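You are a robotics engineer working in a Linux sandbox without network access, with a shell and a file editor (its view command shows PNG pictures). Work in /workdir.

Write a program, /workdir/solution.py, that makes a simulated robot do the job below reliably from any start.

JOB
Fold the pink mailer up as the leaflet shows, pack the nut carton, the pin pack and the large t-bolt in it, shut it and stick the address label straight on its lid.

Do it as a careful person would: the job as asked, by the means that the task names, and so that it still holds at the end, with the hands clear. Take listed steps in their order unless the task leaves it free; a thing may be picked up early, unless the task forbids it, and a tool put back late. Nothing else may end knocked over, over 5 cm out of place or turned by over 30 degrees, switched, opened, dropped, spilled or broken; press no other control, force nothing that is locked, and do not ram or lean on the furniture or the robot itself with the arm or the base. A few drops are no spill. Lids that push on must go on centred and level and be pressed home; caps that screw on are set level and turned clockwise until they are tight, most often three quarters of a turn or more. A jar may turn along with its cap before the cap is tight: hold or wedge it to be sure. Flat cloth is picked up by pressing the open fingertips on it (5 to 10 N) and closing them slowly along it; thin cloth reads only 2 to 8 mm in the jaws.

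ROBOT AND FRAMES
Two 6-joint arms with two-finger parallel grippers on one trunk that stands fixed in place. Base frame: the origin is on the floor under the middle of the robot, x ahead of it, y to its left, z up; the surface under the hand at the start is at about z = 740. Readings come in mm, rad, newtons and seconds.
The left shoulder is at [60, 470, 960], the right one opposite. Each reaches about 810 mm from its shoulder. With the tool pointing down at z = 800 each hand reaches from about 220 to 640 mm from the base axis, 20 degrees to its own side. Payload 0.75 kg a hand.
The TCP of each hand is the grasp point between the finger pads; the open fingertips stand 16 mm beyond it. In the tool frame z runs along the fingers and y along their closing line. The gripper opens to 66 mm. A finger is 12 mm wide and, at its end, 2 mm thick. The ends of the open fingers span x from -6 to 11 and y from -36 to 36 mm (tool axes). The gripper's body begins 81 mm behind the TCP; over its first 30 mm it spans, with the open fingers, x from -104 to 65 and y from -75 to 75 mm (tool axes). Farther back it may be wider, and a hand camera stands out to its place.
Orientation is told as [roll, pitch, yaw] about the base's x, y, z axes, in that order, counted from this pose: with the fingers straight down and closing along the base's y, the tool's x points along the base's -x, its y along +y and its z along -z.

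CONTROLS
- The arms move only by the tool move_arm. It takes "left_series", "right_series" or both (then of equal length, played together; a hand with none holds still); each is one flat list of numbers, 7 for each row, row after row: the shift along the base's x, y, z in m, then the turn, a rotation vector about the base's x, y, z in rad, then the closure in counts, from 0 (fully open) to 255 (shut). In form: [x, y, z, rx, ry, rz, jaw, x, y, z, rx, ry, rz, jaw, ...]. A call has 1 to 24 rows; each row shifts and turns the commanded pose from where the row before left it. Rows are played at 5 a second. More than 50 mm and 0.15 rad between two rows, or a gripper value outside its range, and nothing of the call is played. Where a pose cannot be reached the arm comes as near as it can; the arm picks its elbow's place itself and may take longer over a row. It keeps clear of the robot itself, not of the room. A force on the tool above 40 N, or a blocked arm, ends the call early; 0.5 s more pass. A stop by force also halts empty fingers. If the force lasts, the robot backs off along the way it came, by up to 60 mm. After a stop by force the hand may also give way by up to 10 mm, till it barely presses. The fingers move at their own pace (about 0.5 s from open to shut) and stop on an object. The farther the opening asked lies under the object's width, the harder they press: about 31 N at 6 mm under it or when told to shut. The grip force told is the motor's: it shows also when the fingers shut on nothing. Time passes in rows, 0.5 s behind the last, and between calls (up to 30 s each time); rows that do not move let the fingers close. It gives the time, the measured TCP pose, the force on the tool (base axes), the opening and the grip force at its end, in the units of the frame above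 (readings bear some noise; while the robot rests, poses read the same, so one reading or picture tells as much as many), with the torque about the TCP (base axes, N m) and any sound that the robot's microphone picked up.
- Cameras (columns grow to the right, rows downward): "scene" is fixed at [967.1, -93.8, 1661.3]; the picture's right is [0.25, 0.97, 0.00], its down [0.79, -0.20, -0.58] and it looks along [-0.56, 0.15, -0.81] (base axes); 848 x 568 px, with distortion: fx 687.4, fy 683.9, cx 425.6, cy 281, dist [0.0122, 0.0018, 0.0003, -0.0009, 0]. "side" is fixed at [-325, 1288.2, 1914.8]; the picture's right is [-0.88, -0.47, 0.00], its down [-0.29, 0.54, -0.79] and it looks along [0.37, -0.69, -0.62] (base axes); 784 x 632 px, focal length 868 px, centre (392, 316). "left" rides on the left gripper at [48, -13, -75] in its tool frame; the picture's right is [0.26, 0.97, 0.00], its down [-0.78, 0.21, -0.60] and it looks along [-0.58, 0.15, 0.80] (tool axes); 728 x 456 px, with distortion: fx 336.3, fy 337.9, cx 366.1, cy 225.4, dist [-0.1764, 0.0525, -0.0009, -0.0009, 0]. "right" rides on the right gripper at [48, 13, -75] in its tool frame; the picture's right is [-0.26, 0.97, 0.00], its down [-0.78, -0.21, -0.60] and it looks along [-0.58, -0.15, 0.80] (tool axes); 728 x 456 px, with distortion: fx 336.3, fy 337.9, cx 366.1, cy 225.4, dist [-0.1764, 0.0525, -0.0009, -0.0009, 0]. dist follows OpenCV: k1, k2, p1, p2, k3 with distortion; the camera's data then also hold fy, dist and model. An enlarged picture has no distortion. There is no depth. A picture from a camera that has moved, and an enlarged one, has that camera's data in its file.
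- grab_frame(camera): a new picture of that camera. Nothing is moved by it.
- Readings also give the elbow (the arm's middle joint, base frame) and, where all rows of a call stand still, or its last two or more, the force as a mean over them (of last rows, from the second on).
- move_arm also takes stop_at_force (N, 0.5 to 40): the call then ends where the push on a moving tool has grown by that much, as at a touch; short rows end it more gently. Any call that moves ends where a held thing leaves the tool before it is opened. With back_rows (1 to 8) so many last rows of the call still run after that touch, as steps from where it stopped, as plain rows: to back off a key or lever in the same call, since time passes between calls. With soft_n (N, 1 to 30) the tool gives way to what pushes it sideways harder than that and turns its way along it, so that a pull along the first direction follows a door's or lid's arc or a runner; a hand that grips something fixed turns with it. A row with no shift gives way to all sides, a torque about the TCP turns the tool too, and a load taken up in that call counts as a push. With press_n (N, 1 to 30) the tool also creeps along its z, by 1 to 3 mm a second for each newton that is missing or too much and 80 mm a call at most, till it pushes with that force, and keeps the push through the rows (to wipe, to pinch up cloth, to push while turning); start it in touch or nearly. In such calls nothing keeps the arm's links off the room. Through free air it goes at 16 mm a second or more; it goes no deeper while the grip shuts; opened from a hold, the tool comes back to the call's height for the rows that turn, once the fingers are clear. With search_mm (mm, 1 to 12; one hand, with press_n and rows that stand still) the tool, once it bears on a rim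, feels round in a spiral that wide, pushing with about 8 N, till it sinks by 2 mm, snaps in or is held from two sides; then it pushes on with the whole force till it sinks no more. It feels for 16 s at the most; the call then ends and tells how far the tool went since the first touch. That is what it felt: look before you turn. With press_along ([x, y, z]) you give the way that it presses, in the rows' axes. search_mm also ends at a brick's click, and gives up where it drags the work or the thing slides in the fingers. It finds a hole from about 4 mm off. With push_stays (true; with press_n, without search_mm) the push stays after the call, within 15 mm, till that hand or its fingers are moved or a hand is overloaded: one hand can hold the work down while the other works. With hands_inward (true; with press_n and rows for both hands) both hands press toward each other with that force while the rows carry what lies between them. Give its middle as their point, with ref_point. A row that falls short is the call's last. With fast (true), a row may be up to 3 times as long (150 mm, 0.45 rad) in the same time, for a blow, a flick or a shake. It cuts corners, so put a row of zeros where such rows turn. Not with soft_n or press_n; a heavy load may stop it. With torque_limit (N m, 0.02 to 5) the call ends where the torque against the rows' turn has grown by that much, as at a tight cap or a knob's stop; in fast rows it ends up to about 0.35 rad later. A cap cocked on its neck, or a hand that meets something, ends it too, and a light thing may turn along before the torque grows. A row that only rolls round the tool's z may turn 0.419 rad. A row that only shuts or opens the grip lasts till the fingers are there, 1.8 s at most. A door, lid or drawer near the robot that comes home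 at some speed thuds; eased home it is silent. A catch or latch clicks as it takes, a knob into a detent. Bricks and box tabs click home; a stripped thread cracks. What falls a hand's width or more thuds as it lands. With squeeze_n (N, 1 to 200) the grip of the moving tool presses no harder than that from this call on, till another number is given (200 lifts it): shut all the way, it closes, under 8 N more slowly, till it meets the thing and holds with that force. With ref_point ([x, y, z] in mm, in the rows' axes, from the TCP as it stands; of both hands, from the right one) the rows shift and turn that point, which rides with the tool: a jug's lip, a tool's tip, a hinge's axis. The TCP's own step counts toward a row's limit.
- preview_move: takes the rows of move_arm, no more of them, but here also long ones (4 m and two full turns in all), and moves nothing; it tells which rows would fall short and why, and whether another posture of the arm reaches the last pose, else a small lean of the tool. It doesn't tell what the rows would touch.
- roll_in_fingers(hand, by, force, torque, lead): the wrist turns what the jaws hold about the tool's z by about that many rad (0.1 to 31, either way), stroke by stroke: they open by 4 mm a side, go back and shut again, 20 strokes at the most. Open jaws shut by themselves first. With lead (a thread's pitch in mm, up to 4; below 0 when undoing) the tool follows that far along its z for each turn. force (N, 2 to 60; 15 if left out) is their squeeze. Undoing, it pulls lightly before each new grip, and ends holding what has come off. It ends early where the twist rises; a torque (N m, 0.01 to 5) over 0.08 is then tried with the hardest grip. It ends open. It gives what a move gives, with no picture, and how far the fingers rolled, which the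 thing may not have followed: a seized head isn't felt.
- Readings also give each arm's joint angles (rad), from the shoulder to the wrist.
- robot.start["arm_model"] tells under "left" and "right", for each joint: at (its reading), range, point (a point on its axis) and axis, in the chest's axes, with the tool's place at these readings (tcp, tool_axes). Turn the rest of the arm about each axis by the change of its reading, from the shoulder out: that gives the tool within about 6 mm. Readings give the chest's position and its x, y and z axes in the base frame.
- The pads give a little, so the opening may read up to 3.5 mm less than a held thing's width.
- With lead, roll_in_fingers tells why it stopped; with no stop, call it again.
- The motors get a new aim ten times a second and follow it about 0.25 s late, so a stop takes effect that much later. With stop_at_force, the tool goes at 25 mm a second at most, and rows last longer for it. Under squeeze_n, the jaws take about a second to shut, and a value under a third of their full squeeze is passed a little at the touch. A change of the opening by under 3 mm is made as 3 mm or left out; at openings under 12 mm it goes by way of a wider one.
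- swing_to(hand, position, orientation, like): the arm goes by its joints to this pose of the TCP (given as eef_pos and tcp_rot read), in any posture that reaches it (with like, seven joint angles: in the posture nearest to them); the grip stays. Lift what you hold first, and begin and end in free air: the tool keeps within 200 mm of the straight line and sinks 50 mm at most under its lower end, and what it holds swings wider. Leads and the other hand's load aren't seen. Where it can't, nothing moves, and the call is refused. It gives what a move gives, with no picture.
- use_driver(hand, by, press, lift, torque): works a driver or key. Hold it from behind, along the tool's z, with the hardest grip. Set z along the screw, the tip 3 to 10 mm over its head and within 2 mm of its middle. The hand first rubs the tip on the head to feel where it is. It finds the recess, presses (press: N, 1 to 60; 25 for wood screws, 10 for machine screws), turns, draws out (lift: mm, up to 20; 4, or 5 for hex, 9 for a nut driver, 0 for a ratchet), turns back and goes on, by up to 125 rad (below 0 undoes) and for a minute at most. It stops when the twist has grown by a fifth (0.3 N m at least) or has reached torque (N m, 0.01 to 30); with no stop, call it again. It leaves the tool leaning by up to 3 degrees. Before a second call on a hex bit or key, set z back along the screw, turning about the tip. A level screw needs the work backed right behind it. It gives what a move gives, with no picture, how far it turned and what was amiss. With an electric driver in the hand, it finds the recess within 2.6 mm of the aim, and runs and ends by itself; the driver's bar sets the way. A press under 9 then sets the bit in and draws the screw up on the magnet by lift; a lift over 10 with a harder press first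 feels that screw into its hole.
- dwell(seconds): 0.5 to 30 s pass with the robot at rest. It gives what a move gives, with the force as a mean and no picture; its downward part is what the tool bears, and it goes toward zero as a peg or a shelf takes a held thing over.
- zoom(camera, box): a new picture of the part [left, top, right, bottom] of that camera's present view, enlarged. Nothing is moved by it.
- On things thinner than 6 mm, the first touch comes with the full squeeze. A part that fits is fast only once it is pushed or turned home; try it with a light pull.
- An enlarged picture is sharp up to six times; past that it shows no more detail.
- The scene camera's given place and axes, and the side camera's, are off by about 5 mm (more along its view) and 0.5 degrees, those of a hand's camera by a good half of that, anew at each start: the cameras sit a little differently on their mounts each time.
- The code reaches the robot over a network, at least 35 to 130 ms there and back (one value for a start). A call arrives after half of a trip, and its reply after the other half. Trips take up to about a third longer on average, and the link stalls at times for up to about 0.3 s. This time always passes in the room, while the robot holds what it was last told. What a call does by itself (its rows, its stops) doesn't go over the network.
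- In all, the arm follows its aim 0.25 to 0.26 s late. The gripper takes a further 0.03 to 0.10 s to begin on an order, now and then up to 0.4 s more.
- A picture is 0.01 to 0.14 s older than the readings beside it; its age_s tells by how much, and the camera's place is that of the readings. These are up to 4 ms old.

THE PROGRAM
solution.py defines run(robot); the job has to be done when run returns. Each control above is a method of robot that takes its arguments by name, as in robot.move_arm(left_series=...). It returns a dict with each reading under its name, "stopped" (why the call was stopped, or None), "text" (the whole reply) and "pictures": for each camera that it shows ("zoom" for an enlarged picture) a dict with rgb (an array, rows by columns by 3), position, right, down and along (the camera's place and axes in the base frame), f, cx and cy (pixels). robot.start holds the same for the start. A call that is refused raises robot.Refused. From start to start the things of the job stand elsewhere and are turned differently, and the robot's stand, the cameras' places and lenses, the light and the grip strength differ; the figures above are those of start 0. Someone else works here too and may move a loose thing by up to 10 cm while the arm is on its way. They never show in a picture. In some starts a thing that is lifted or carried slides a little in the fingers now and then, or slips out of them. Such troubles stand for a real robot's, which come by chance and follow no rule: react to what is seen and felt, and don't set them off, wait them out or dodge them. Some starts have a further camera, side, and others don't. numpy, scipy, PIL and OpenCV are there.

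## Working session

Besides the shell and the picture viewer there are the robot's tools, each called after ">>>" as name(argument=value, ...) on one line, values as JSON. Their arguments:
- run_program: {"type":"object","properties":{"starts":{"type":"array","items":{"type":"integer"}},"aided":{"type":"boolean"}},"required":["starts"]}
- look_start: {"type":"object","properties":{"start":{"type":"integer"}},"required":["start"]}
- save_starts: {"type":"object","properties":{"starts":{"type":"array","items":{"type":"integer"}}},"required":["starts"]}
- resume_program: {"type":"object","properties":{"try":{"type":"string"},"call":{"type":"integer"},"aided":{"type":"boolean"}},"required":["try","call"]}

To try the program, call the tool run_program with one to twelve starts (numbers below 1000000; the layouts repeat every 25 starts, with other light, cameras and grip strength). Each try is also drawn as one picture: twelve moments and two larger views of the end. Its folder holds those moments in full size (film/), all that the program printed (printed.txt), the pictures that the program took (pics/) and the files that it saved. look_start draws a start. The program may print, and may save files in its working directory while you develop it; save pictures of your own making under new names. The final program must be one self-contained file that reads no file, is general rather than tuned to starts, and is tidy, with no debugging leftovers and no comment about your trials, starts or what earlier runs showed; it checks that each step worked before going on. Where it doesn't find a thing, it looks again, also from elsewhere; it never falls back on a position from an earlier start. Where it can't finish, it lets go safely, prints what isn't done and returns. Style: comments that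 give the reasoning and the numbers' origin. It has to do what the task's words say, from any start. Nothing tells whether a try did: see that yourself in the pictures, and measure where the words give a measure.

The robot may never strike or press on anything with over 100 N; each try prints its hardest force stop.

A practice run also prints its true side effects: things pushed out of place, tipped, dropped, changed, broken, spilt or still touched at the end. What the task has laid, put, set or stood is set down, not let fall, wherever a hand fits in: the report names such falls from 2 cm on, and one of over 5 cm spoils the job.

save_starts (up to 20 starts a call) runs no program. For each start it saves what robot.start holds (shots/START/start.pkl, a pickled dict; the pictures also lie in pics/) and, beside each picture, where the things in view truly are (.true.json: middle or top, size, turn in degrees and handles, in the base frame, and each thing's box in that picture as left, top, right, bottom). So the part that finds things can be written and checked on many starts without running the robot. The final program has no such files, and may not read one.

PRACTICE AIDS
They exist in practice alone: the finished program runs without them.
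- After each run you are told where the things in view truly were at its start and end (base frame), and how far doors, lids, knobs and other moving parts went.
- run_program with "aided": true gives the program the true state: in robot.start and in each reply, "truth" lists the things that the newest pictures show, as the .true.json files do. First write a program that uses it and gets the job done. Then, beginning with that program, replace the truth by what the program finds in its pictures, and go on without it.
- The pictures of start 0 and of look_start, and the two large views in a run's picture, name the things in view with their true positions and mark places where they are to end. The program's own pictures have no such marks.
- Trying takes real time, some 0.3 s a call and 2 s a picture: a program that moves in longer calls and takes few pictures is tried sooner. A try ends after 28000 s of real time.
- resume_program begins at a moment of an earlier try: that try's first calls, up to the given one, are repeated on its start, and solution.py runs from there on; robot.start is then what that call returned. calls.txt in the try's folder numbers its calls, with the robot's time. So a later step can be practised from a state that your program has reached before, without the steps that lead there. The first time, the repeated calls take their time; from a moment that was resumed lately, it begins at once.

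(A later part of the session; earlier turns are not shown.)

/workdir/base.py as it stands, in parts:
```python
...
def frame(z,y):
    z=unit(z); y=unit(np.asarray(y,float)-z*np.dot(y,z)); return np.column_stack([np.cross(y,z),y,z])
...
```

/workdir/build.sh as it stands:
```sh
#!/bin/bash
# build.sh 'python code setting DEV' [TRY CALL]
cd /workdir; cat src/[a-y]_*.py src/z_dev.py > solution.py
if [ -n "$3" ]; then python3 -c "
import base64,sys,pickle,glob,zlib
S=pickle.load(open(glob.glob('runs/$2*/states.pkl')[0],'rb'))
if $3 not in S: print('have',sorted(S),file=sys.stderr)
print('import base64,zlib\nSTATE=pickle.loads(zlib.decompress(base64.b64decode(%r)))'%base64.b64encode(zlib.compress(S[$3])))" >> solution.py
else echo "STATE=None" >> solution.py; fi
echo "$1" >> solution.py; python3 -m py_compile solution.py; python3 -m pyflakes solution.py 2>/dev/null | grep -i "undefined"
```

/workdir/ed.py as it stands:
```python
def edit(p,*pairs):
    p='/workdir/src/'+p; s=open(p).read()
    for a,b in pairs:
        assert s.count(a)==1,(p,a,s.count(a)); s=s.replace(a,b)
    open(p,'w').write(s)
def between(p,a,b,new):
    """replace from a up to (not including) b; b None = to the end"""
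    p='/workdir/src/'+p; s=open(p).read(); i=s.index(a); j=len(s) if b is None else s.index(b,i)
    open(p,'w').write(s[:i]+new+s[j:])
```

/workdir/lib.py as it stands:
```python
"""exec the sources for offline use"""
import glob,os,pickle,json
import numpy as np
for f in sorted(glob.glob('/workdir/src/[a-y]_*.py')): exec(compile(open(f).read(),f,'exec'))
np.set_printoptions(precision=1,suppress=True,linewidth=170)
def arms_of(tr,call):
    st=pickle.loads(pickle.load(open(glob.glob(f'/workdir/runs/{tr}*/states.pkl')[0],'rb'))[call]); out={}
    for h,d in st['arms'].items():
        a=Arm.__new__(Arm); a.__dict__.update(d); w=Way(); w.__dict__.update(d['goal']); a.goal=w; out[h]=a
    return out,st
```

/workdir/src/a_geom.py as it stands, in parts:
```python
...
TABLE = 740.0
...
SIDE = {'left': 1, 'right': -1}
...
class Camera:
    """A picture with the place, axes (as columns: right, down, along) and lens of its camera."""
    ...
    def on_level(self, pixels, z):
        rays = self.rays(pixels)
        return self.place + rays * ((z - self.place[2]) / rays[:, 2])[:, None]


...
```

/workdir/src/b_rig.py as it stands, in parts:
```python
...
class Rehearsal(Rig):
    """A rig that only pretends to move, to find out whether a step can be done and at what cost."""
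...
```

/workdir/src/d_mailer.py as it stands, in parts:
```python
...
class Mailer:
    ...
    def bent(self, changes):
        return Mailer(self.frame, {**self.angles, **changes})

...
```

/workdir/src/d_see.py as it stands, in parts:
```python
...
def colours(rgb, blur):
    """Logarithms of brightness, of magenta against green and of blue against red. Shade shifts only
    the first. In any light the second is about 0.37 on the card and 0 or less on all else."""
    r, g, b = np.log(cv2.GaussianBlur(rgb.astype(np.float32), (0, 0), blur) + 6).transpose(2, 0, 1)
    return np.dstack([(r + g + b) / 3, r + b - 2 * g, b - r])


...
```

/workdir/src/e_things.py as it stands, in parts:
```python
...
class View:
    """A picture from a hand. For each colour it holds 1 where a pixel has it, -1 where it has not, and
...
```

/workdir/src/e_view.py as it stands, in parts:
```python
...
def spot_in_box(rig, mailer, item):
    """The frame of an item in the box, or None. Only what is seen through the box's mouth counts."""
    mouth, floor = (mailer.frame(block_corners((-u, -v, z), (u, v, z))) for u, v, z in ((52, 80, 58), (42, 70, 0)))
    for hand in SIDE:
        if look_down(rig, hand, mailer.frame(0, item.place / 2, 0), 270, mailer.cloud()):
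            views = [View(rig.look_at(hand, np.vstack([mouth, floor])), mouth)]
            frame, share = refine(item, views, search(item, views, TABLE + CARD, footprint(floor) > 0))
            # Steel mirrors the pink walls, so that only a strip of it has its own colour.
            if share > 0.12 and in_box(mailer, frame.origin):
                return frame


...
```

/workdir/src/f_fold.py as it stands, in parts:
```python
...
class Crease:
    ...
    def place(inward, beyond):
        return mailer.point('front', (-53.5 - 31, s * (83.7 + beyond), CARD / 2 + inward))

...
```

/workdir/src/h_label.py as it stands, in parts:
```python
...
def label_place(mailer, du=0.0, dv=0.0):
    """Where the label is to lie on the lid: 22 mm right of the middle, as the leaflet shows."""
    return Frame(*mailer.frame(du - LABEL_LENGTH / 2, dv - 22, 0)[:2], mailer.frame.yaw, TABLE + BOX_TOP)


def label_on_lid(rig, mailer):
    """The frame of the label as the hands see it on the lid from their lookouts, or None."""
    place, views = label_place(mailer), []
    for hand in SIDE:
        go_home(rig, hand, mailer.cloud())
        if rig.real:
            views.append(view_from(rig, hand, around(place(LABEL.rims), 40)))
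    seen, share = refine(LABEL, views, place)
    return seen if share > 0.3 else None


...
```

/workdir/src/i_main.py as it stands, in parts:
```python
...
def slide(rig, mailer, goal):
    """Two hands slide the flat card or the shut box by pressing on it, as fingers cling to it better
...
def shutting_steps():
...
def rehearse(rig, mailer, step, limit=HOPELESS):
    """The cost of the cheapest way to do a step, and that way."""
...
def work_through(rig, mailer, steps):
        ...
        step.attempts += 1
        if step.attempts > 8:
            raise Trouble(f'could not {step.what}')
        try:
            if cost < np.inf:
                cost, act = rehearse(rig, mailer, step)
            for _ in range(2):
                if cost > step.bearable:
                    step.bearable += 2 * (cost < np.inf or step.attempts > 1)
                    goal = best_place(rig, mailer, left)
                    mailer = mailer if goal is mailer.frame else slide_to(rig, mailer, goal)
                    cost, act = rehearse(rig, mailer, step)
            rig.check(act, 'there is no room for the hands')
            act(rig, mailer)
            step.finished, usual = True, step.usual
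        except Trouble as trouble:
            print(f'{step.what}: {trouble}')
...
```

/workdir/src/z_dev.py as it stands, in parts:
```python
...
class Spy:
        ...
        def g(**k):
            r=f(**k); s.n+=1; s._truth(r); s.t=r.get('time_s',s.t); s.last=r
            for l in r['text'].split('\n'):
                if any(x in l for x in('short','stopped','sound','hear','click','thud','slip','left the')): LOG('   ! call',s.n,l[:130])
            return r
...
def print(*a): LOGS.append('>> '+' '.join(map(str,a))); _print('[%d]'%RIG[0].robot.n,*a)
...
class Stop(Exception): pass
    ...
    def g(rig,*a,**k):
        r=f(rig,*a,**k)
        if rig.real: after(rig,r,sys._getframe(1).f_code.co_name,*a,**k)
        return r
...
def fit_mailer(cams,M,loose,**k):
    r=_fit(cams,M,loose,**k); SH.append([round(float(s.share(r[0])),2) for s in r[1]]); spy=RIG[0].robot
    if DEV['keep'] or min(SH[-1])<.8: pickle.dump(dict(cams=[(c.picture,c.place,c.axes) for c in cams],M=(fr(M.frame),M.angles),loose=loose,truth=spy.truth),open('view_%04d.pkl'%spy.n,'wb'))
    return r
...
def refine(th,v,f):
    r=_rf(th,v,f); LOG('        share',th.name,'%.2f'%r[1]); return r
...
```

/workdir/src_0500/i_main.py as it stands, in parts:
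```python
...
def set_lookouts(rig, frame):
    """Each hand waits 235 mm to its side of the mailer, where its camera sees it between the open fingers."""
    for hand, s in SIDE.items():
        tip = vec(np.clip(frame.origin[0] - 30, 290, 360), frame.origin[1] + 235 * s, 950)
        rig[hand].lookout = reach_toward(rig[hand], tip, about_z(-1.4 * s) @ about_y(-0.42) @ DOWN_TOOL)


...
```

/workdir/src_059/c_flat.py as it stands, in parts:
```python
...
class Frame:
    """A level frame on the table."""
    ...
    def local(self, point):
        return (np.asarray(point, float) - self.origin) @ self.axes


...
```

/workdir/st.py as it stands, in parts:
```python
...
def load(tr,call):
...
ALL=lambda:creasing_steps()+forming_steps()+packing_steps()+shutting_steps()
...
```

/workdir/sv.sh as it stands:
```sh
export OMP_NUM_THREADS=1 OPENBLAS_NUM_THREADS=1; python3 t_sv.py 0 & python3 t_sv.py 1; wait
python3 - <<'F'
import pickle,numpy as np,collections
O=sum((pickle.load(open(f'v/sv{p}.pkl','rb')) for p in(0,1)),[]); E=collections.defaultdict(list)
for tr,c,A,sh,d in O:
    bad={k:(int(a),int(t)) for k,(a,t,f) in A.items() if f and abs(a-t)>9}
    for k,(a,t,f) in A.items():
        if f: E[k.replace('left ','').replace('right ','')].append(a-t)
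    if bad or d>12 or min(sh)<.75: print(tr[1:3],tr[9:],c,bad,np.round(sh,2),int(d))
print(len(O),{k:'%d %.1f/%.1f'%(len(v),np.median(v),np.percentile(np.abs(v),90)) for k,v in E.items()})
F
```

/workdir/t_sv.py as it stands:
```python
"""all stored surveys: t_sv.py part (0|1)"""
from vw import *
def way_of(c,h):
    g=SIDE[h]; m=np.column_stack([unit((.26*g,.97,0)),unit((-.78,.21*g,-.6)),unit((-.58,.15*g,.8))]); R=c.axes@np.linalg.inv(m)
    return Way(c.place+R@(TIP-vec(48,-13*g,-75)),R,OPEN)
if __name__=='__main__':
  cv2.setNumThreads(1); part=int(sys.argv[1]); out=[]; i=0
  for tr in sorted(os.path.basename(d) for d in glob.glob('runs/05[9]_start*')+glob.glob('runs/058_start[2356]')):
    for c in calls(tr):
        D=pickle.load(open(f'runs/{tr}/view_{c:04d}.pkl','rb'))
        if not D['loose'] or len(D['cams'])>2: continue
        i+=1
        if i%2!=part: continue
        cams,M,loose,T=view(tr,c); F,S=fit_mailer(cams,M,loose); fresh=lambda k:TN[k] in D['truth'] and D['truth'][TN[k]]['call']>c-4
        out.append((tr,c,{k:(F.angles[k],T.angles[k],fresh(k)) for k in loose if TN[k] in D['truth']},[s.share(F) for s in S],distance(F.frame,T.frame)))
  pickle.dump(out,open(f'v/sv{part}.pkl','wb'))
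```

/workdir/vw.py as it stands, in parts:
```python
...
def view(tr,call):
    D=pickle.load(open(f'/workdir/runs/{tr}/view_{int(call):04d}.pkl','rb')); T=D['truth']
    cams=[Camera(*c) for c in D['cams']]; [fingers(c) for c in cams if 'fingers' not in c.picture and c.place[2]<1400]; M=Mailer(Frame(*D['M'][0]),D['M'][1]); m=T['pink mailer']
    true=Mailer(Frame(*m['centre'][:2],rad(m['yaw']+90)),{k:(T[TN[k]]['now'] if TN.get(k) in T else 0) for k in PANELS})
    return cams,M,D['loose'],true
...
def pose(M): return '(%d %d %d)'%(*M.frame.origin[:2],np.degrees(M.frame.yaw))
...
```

```bash
cd /workdir; python - <<'E'
from ed import *
edit('i_main.py',("step.bearable += 2 * (cost < np.inf or step.attempts > 1)","step.bearable += 2"))
E
cat > t_lab.py <<'E'
from vw import *
for tr,cs in (('059_start1',(792,831,849)),('059_start9',(822,861,879)),('059_start11',(674,692))):
    for c in cs:
        cams,M,loose,T=view(tr,c); F,S=fit_mailer(cams,M,loose); seen,share=refine(LABEL,[View(x) for x in cams],label_place(F))
        print(tr,c,F.frame.local(seen(40,0,0)),round(np.degrees(seen.yaw-F.frame.yaw),1),round(share,2))
import st
rig,M=st.load('059_start9',649)
for x in (250,290,310,340,385,430):
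    for y in (-200,0,100):
        set_lookouts(rig,Frame(x,y,0)); print(x,y,[(rig[h].pose(rig[h].lookout)[0].round().tolist(),rig[h].lookout[3:].round(2).tolist()) for h in SIDE])
rig,M=st.load('059_start9',649); S=st.ALL()
m=M
for s in st.shutting_steps():
    t=time.time(); print(s.what,'%.1f'%st.rehearse(rig,m,s)[0],'%.1fs'%(time.time()-t)); m=m.bent(s.usual)
print('repress',st.rehearse(rig,m.bent({'lid':80}),st.shutting_steps()[4])[0])
for mm,name in ((M,'open'),(m,'shut')):
  for x0,x1 in ((385,345),(320,385),(430,385)):
    mm=st.Mailer(st.Frame(x0,-20,-.2),mm.angles); r=st.Rehearsal(rig,mm.frame,st.HOPELESS)
    try: st.slide(r,mm,st.Frame(x1,-10,0)); print(name,x0,x1,'cost',r.cost)
    except st.Trouble as e: print(name,x0,x1,e)
E
python t_lab.py
```

```text
059_start1 792 [499.7 -45.2  58.5] 293.8 0.0
059_start1 831 [ -3.4 -26.8  58.5] 1.2 0.95
059_start1 849 [ -3.4 -25.2  58.5] 0.2 0.95
059_start9 822 [300.7 147.6  58.5] 230.4 0.0
059_start9 861 [ -2.8 -30.6  58.5] 0.0 0.98
059_start9 879 [ -2.4 -30.2  58.5] 0.7 0.99
059_start11 674 [ -6.3 -21.4  58.5] 1.7 0.95
059_start11 692 [ -6.4 -19.5  58.5] 1.9 0.97
250 -200 [([290.0, 35.0, 950.0], [0.31, 0.95, -0.77]), ([290.0, -435.0, 950.0], [0.47, 1.32, -1.92])]
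250 0 [([290.0, 235.0, 950.0], [0.45, 0.99, -1.26]), ([290.0, -235.0, 950.0], [0.48, 1.0, -1.2])]
250 100 [([290.0, 335.0, 950.0], [0.47, 1.15, -1.6]), ([290.0, -135.0, 950.0], [0.42, 0.93, -0.93])]
290 -200 [([290.0, 35.0, 950.0], [0.28, 0.93, -0.67]), ([290.0, -435.0, 950.0], [0.48, 1.3, -1.86])]
290 0 [([290.0, 235.0, 950.0], [0.43, 0.96, -1.17]), ([290.0, -235.0, 950.0], [0.46, 0.97, -1.12])]
290 100 [([290.0, 335.0, 950.0], [0.47, 1.12, -1.52]), ([290.0, -135.0, 950.0], [0.39, 0.9, -0.84])]
310 -200 [([290.0, 35.0, 950.0], [0.24, 0.9, -0.56]), ([290.0, -435.0, 950.0], [0.49, 1.27, -1.79])]
310 0 [([290.0, 235.0, 950.0], [0.41, 0.93, -1.06]), ([290.0, -235.0, 950.0], [0.44, 0.93, -1.01])]
310 100 [([290.0, 335.0, 950.0], [0.47, 1.08, -1.43]), ([290.0, -135.0, 950.0], [0.36, 0.87, -0.73])]
340 -200 [([310.0, 35.0, 950.0], [0.23, 0.91, -0.54]), ([310.0, -435.0, 950.0], [0.5, 1.24, -1.74])]
340 0 [([310.0, 235.0, 950.0], [0.41, 0.92, -1.05]), ([310.0, -235.0, 950.0], [0.44, 0.93, -1.0])]
340 100 [([310.0, 335.0, 950.0], [0.47, 1.06, -1.41]), ([310.0, -135.0, 950.0], [0.35, 0.87, -0.72])]
385 -200 [([355.0, 35.0, 950.0], [0.26, 0.97, -0.63]), ([355.0, -435.0, 950.0], [0.5, 1.22, -1.71])]
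385 0 [([355.0, 235.0, 950.0], [0.42, 0.96, -1.13]), ([355.0, -235.0, 950.0], [0.45, 0.96, -1.08])]
385 100 [([355.0, 335.0, 950.0], [0.47, 1.07, -1.45]), ([355.0, -135.0, 950.0], [0.38, 0.93, -0.8])]
430 -200 [([360.0, 35.0, 950.0], [0.24, 0.96, -0.57]), ([360.0, -435.0, 950.0], [0.5, 1.2, -1.66])]
430 0 [([360.0, 235.0, 950.0], [0.41, 0.94, -1.07]), ([360.0, -235.0, 950.0], [0.44, 0.95, -1.02])]
430 100 [([360.0, 335.0, 950.0], [0.47, 1.05, -1.39]), ([360.0, -135.0, 950.0], [0.36, 0.91, -0.74])]
fold the flap 0.3 0.2s
fold the left wing 1.2 0.2s
fold the right wing 2.2 0.2s
lower the lid 2.0 0.4s
shut the lid 2.0 0.3s
stick the label on 1.7 0.3s
press the label down 0.0 0.1s
repress 0.2560093820994784
open 385 345 cost 0.0
open 320 385 cost 0.0
open 430 385 cost 0.0
shut 385 345 cost 0.162628711642968
shut 320 385 cost 0.15086974688055196
shut 430 385 cost 0.1919185530527482
```

```bash
cd /workdir; cat > t_steel.py <<'E'
from lib import *
import sys
ims=[]
for f in sys.argv[1:]:
    j=json.load(open(f[:-4]+'.json')); j['rgb']=cv2.imread(f)[...,::-1].copy(); c=Camera(j)
    corners=c.on_level([(0,0),(728,0),(0,456),(728,456)],TABLE+58); v=View(c,corners)
    ims.append(np.hstack([cv2.resize(x,(480,300)) for x in [j['rgb'][...,::-1]]+[np.dstack([np.uint8(127+127*v.colours[k])]*3) for k in ('steel','blue','yellow')]]))
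cv2.imwrite('v/a.png',np.vstack(ims))
E
for s in 1 9 10 11 14; do grep -A12 "== pack the large" runs/059_start$s/log.txt | grep -i "located\|NOT" | tail -2 | cut -c1-60; done
```

```text
 625 located large t-bolt [541.8 203.  752. ] 259 ([538.0, 2
 641 located large t-bolt [398.1   8.8 741.6] 169 ([393.0, 1
 625 located large t-bolt [466.6 307.1 752. ] 216 ([467.0, 3
 646 located large t-bolt [403.3  20.8 741.6] 350 ([400.0, 2
 550 located large t-bolt [700.9 217.6 740. ] 263 ([392.0, 7
>> pack the large t-bolt: the hands cannot get at the large 
 491 located large t-bolt [499.2 286.  752. ] 274 ([494.0, 2
 508 located large t-bolt [376.3  16.7 741.6] 172 ([371.0, 1
 872 located large t-bolt [479.1  96.1 752. ] 176 ([485.0, 9
 887 located large t-bolt [339.8  -8.9 741.6] 169 ([342.0, -
```

```bash
cd /workdir; python - <<'E'
from ed import *
edit('h_label.py',("return seen if share > 0.3 else None","return seen if share > 0.3 and np.linalg.norm(seen.origin - place.origin) < 35 else None"))
E
ls runs/059_start1/pics/64[01]*.png runs/059_start9/pics/64[56]*.png runs/059_start11/pics/50[78]*.png runs/059_start14/pics/88[67]*.png; grep -n "NOT in box" runs/059_start10/log.txt | head -3; rm -f v/a.png;  python t_steel.py runs/059_start10/pics/584_zoom.png runs/059_start10/pics/587_zoom.png runs/059_start1/pics/641_zoom.png runs/059_start14/pics/887_zoom.png
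```

```text
runs/059_start14/pics/887_left.png
115:      NOT in box large t-bolt
122:      NOT in box large t-boltls: cannot access 'runs/059_start1/pics/64[01]*.png': No such file or directory
ls: cannot access 'runs/059_start9/pics/64[56]*.png': No such file or directory
ls: cannot access 'runs/059_start11/pics/50[78]*.png': No such file or directory
Traceback (most recent call last):
  File "/workdir/t_steel.py", line 5, in <module>
    j=json.load(open(f[:-4]+'.json')); j['rgb']=cv2.imread(f)[...,::-1].copy(); c=Camera(j)
                ~~~~^^^^^^^^^^^^^^^^
FileNotFoundError: [Errno 2] No such file or directory: 'runs/059_start1/pics/641_zoom.json'
```

View /workdir/v/a.png

```text
The path /workdir/v/a.png does not exist. Please provide a valid path.
```

```bash
cd /workdir; F=$(python - <<'E'
import glob,json,numpy as np
out=[]
for s in (1,9,11,14,7):
    c=[]
    for f in sorted(glob.glob(f'/workdir/runs/059_start{s}/pics/*_zoom.json'),key=lambda f:int(f.split('/')[-1].split('_')[0])):
        j=json.load(open(f)); p=np.array(j['position']); a=np.array(j['along']); g=p+a*(740-p[2])/a[2]
        if p[2]<1030 and np.hypot(p[0]-g[0],p[1]-g[1])<130 and 280<g[0]<460 and abs(g[1])<90: c.append(f)
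    out+=[x[:-5]+'.png' for x in c[-1:]]
print(' '.join(out))
E
); echo $F; rm -f v/a.png;  python t_steel.py runs/059_start10/pics/584_zoom.png runs/059_start10/pics/587_zoom.png $F
```

```text
(no output)
```

View /workdir/v/a.png

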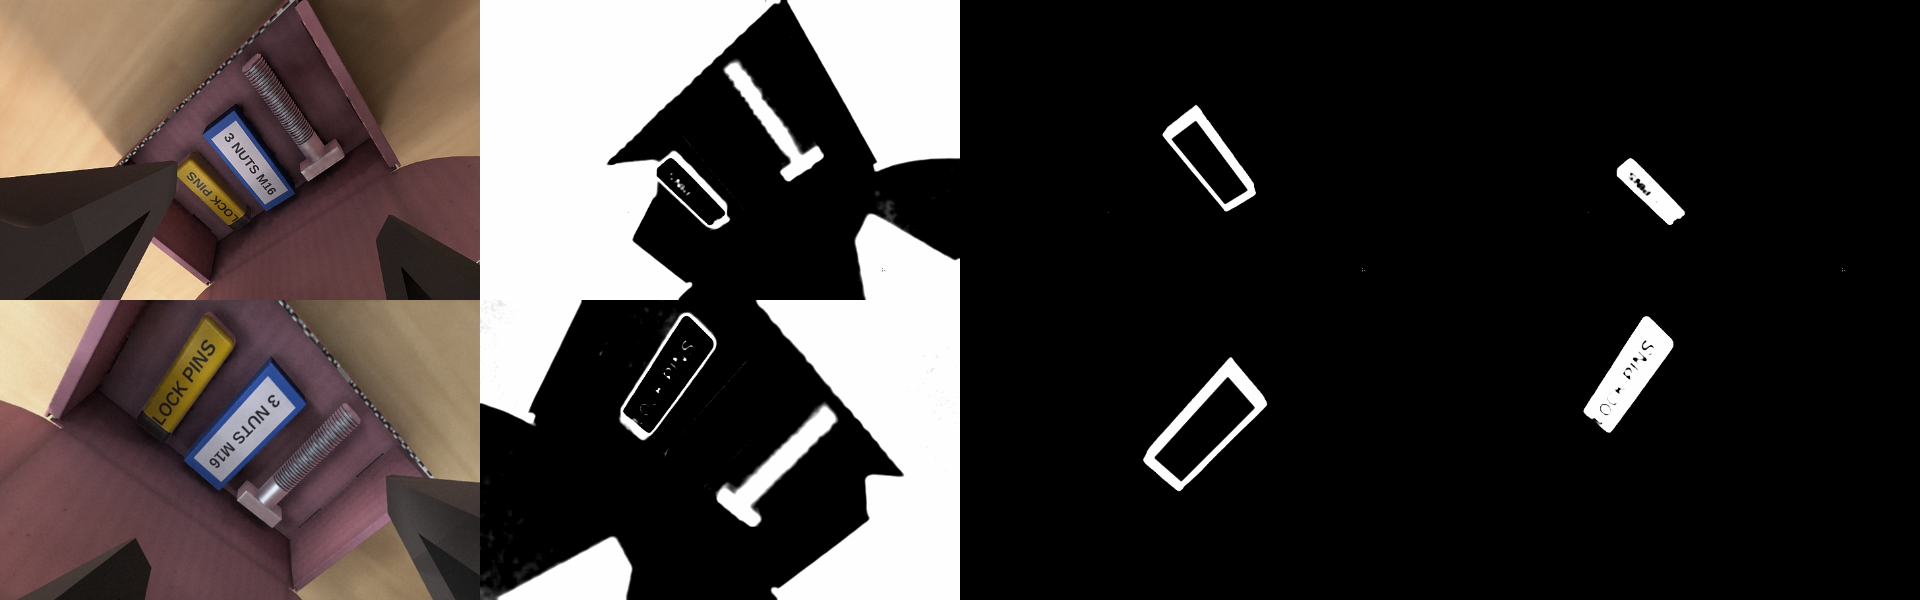

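```bash
cd /workdir; python - <<'E'
from ed import *
edit('e_view.py',("""            # Steel mirrors the pink walls, so that only a strip of it has its own colour.
            if share > 0.12 and""","""            if share > 0.2 and"""))
E
bash sv.sh 2>&1 | tail -30
```

```text
58 5 588 {'left inner': (74, 105)} [0.93 0.89] 7
59 14 1215 {'flap': (90, 65)} [0.74 0.79] 70
59 8 1143 {'flap': (59, 69)} [0.94 0.97] 6
59 7 808 {'flap': (90, 66)} [0.91 0.95] 0
302 {'inner': '26 0.7/2.9', 'front ear': '57 1.1/4.1', 'back': '84 0.0/2.1', 'back ear': '33 0.4/3.2', 'lid': '46 1.4/3.3', 'wing': '21 1.2/5.3', 'flap': '22 -2.0/9.7'}
```

```bash
cd /workdir; ./build.sh "DEV.update(snap=('lower_lid','shut_lid'),cams=('scene',),mm=100,keep=True)"; rm -rf src_060; cp -r src src_060; df -h /workdir | tail -1
```

```text
/dev/vda        252G  6.4G   75G   8% /
```

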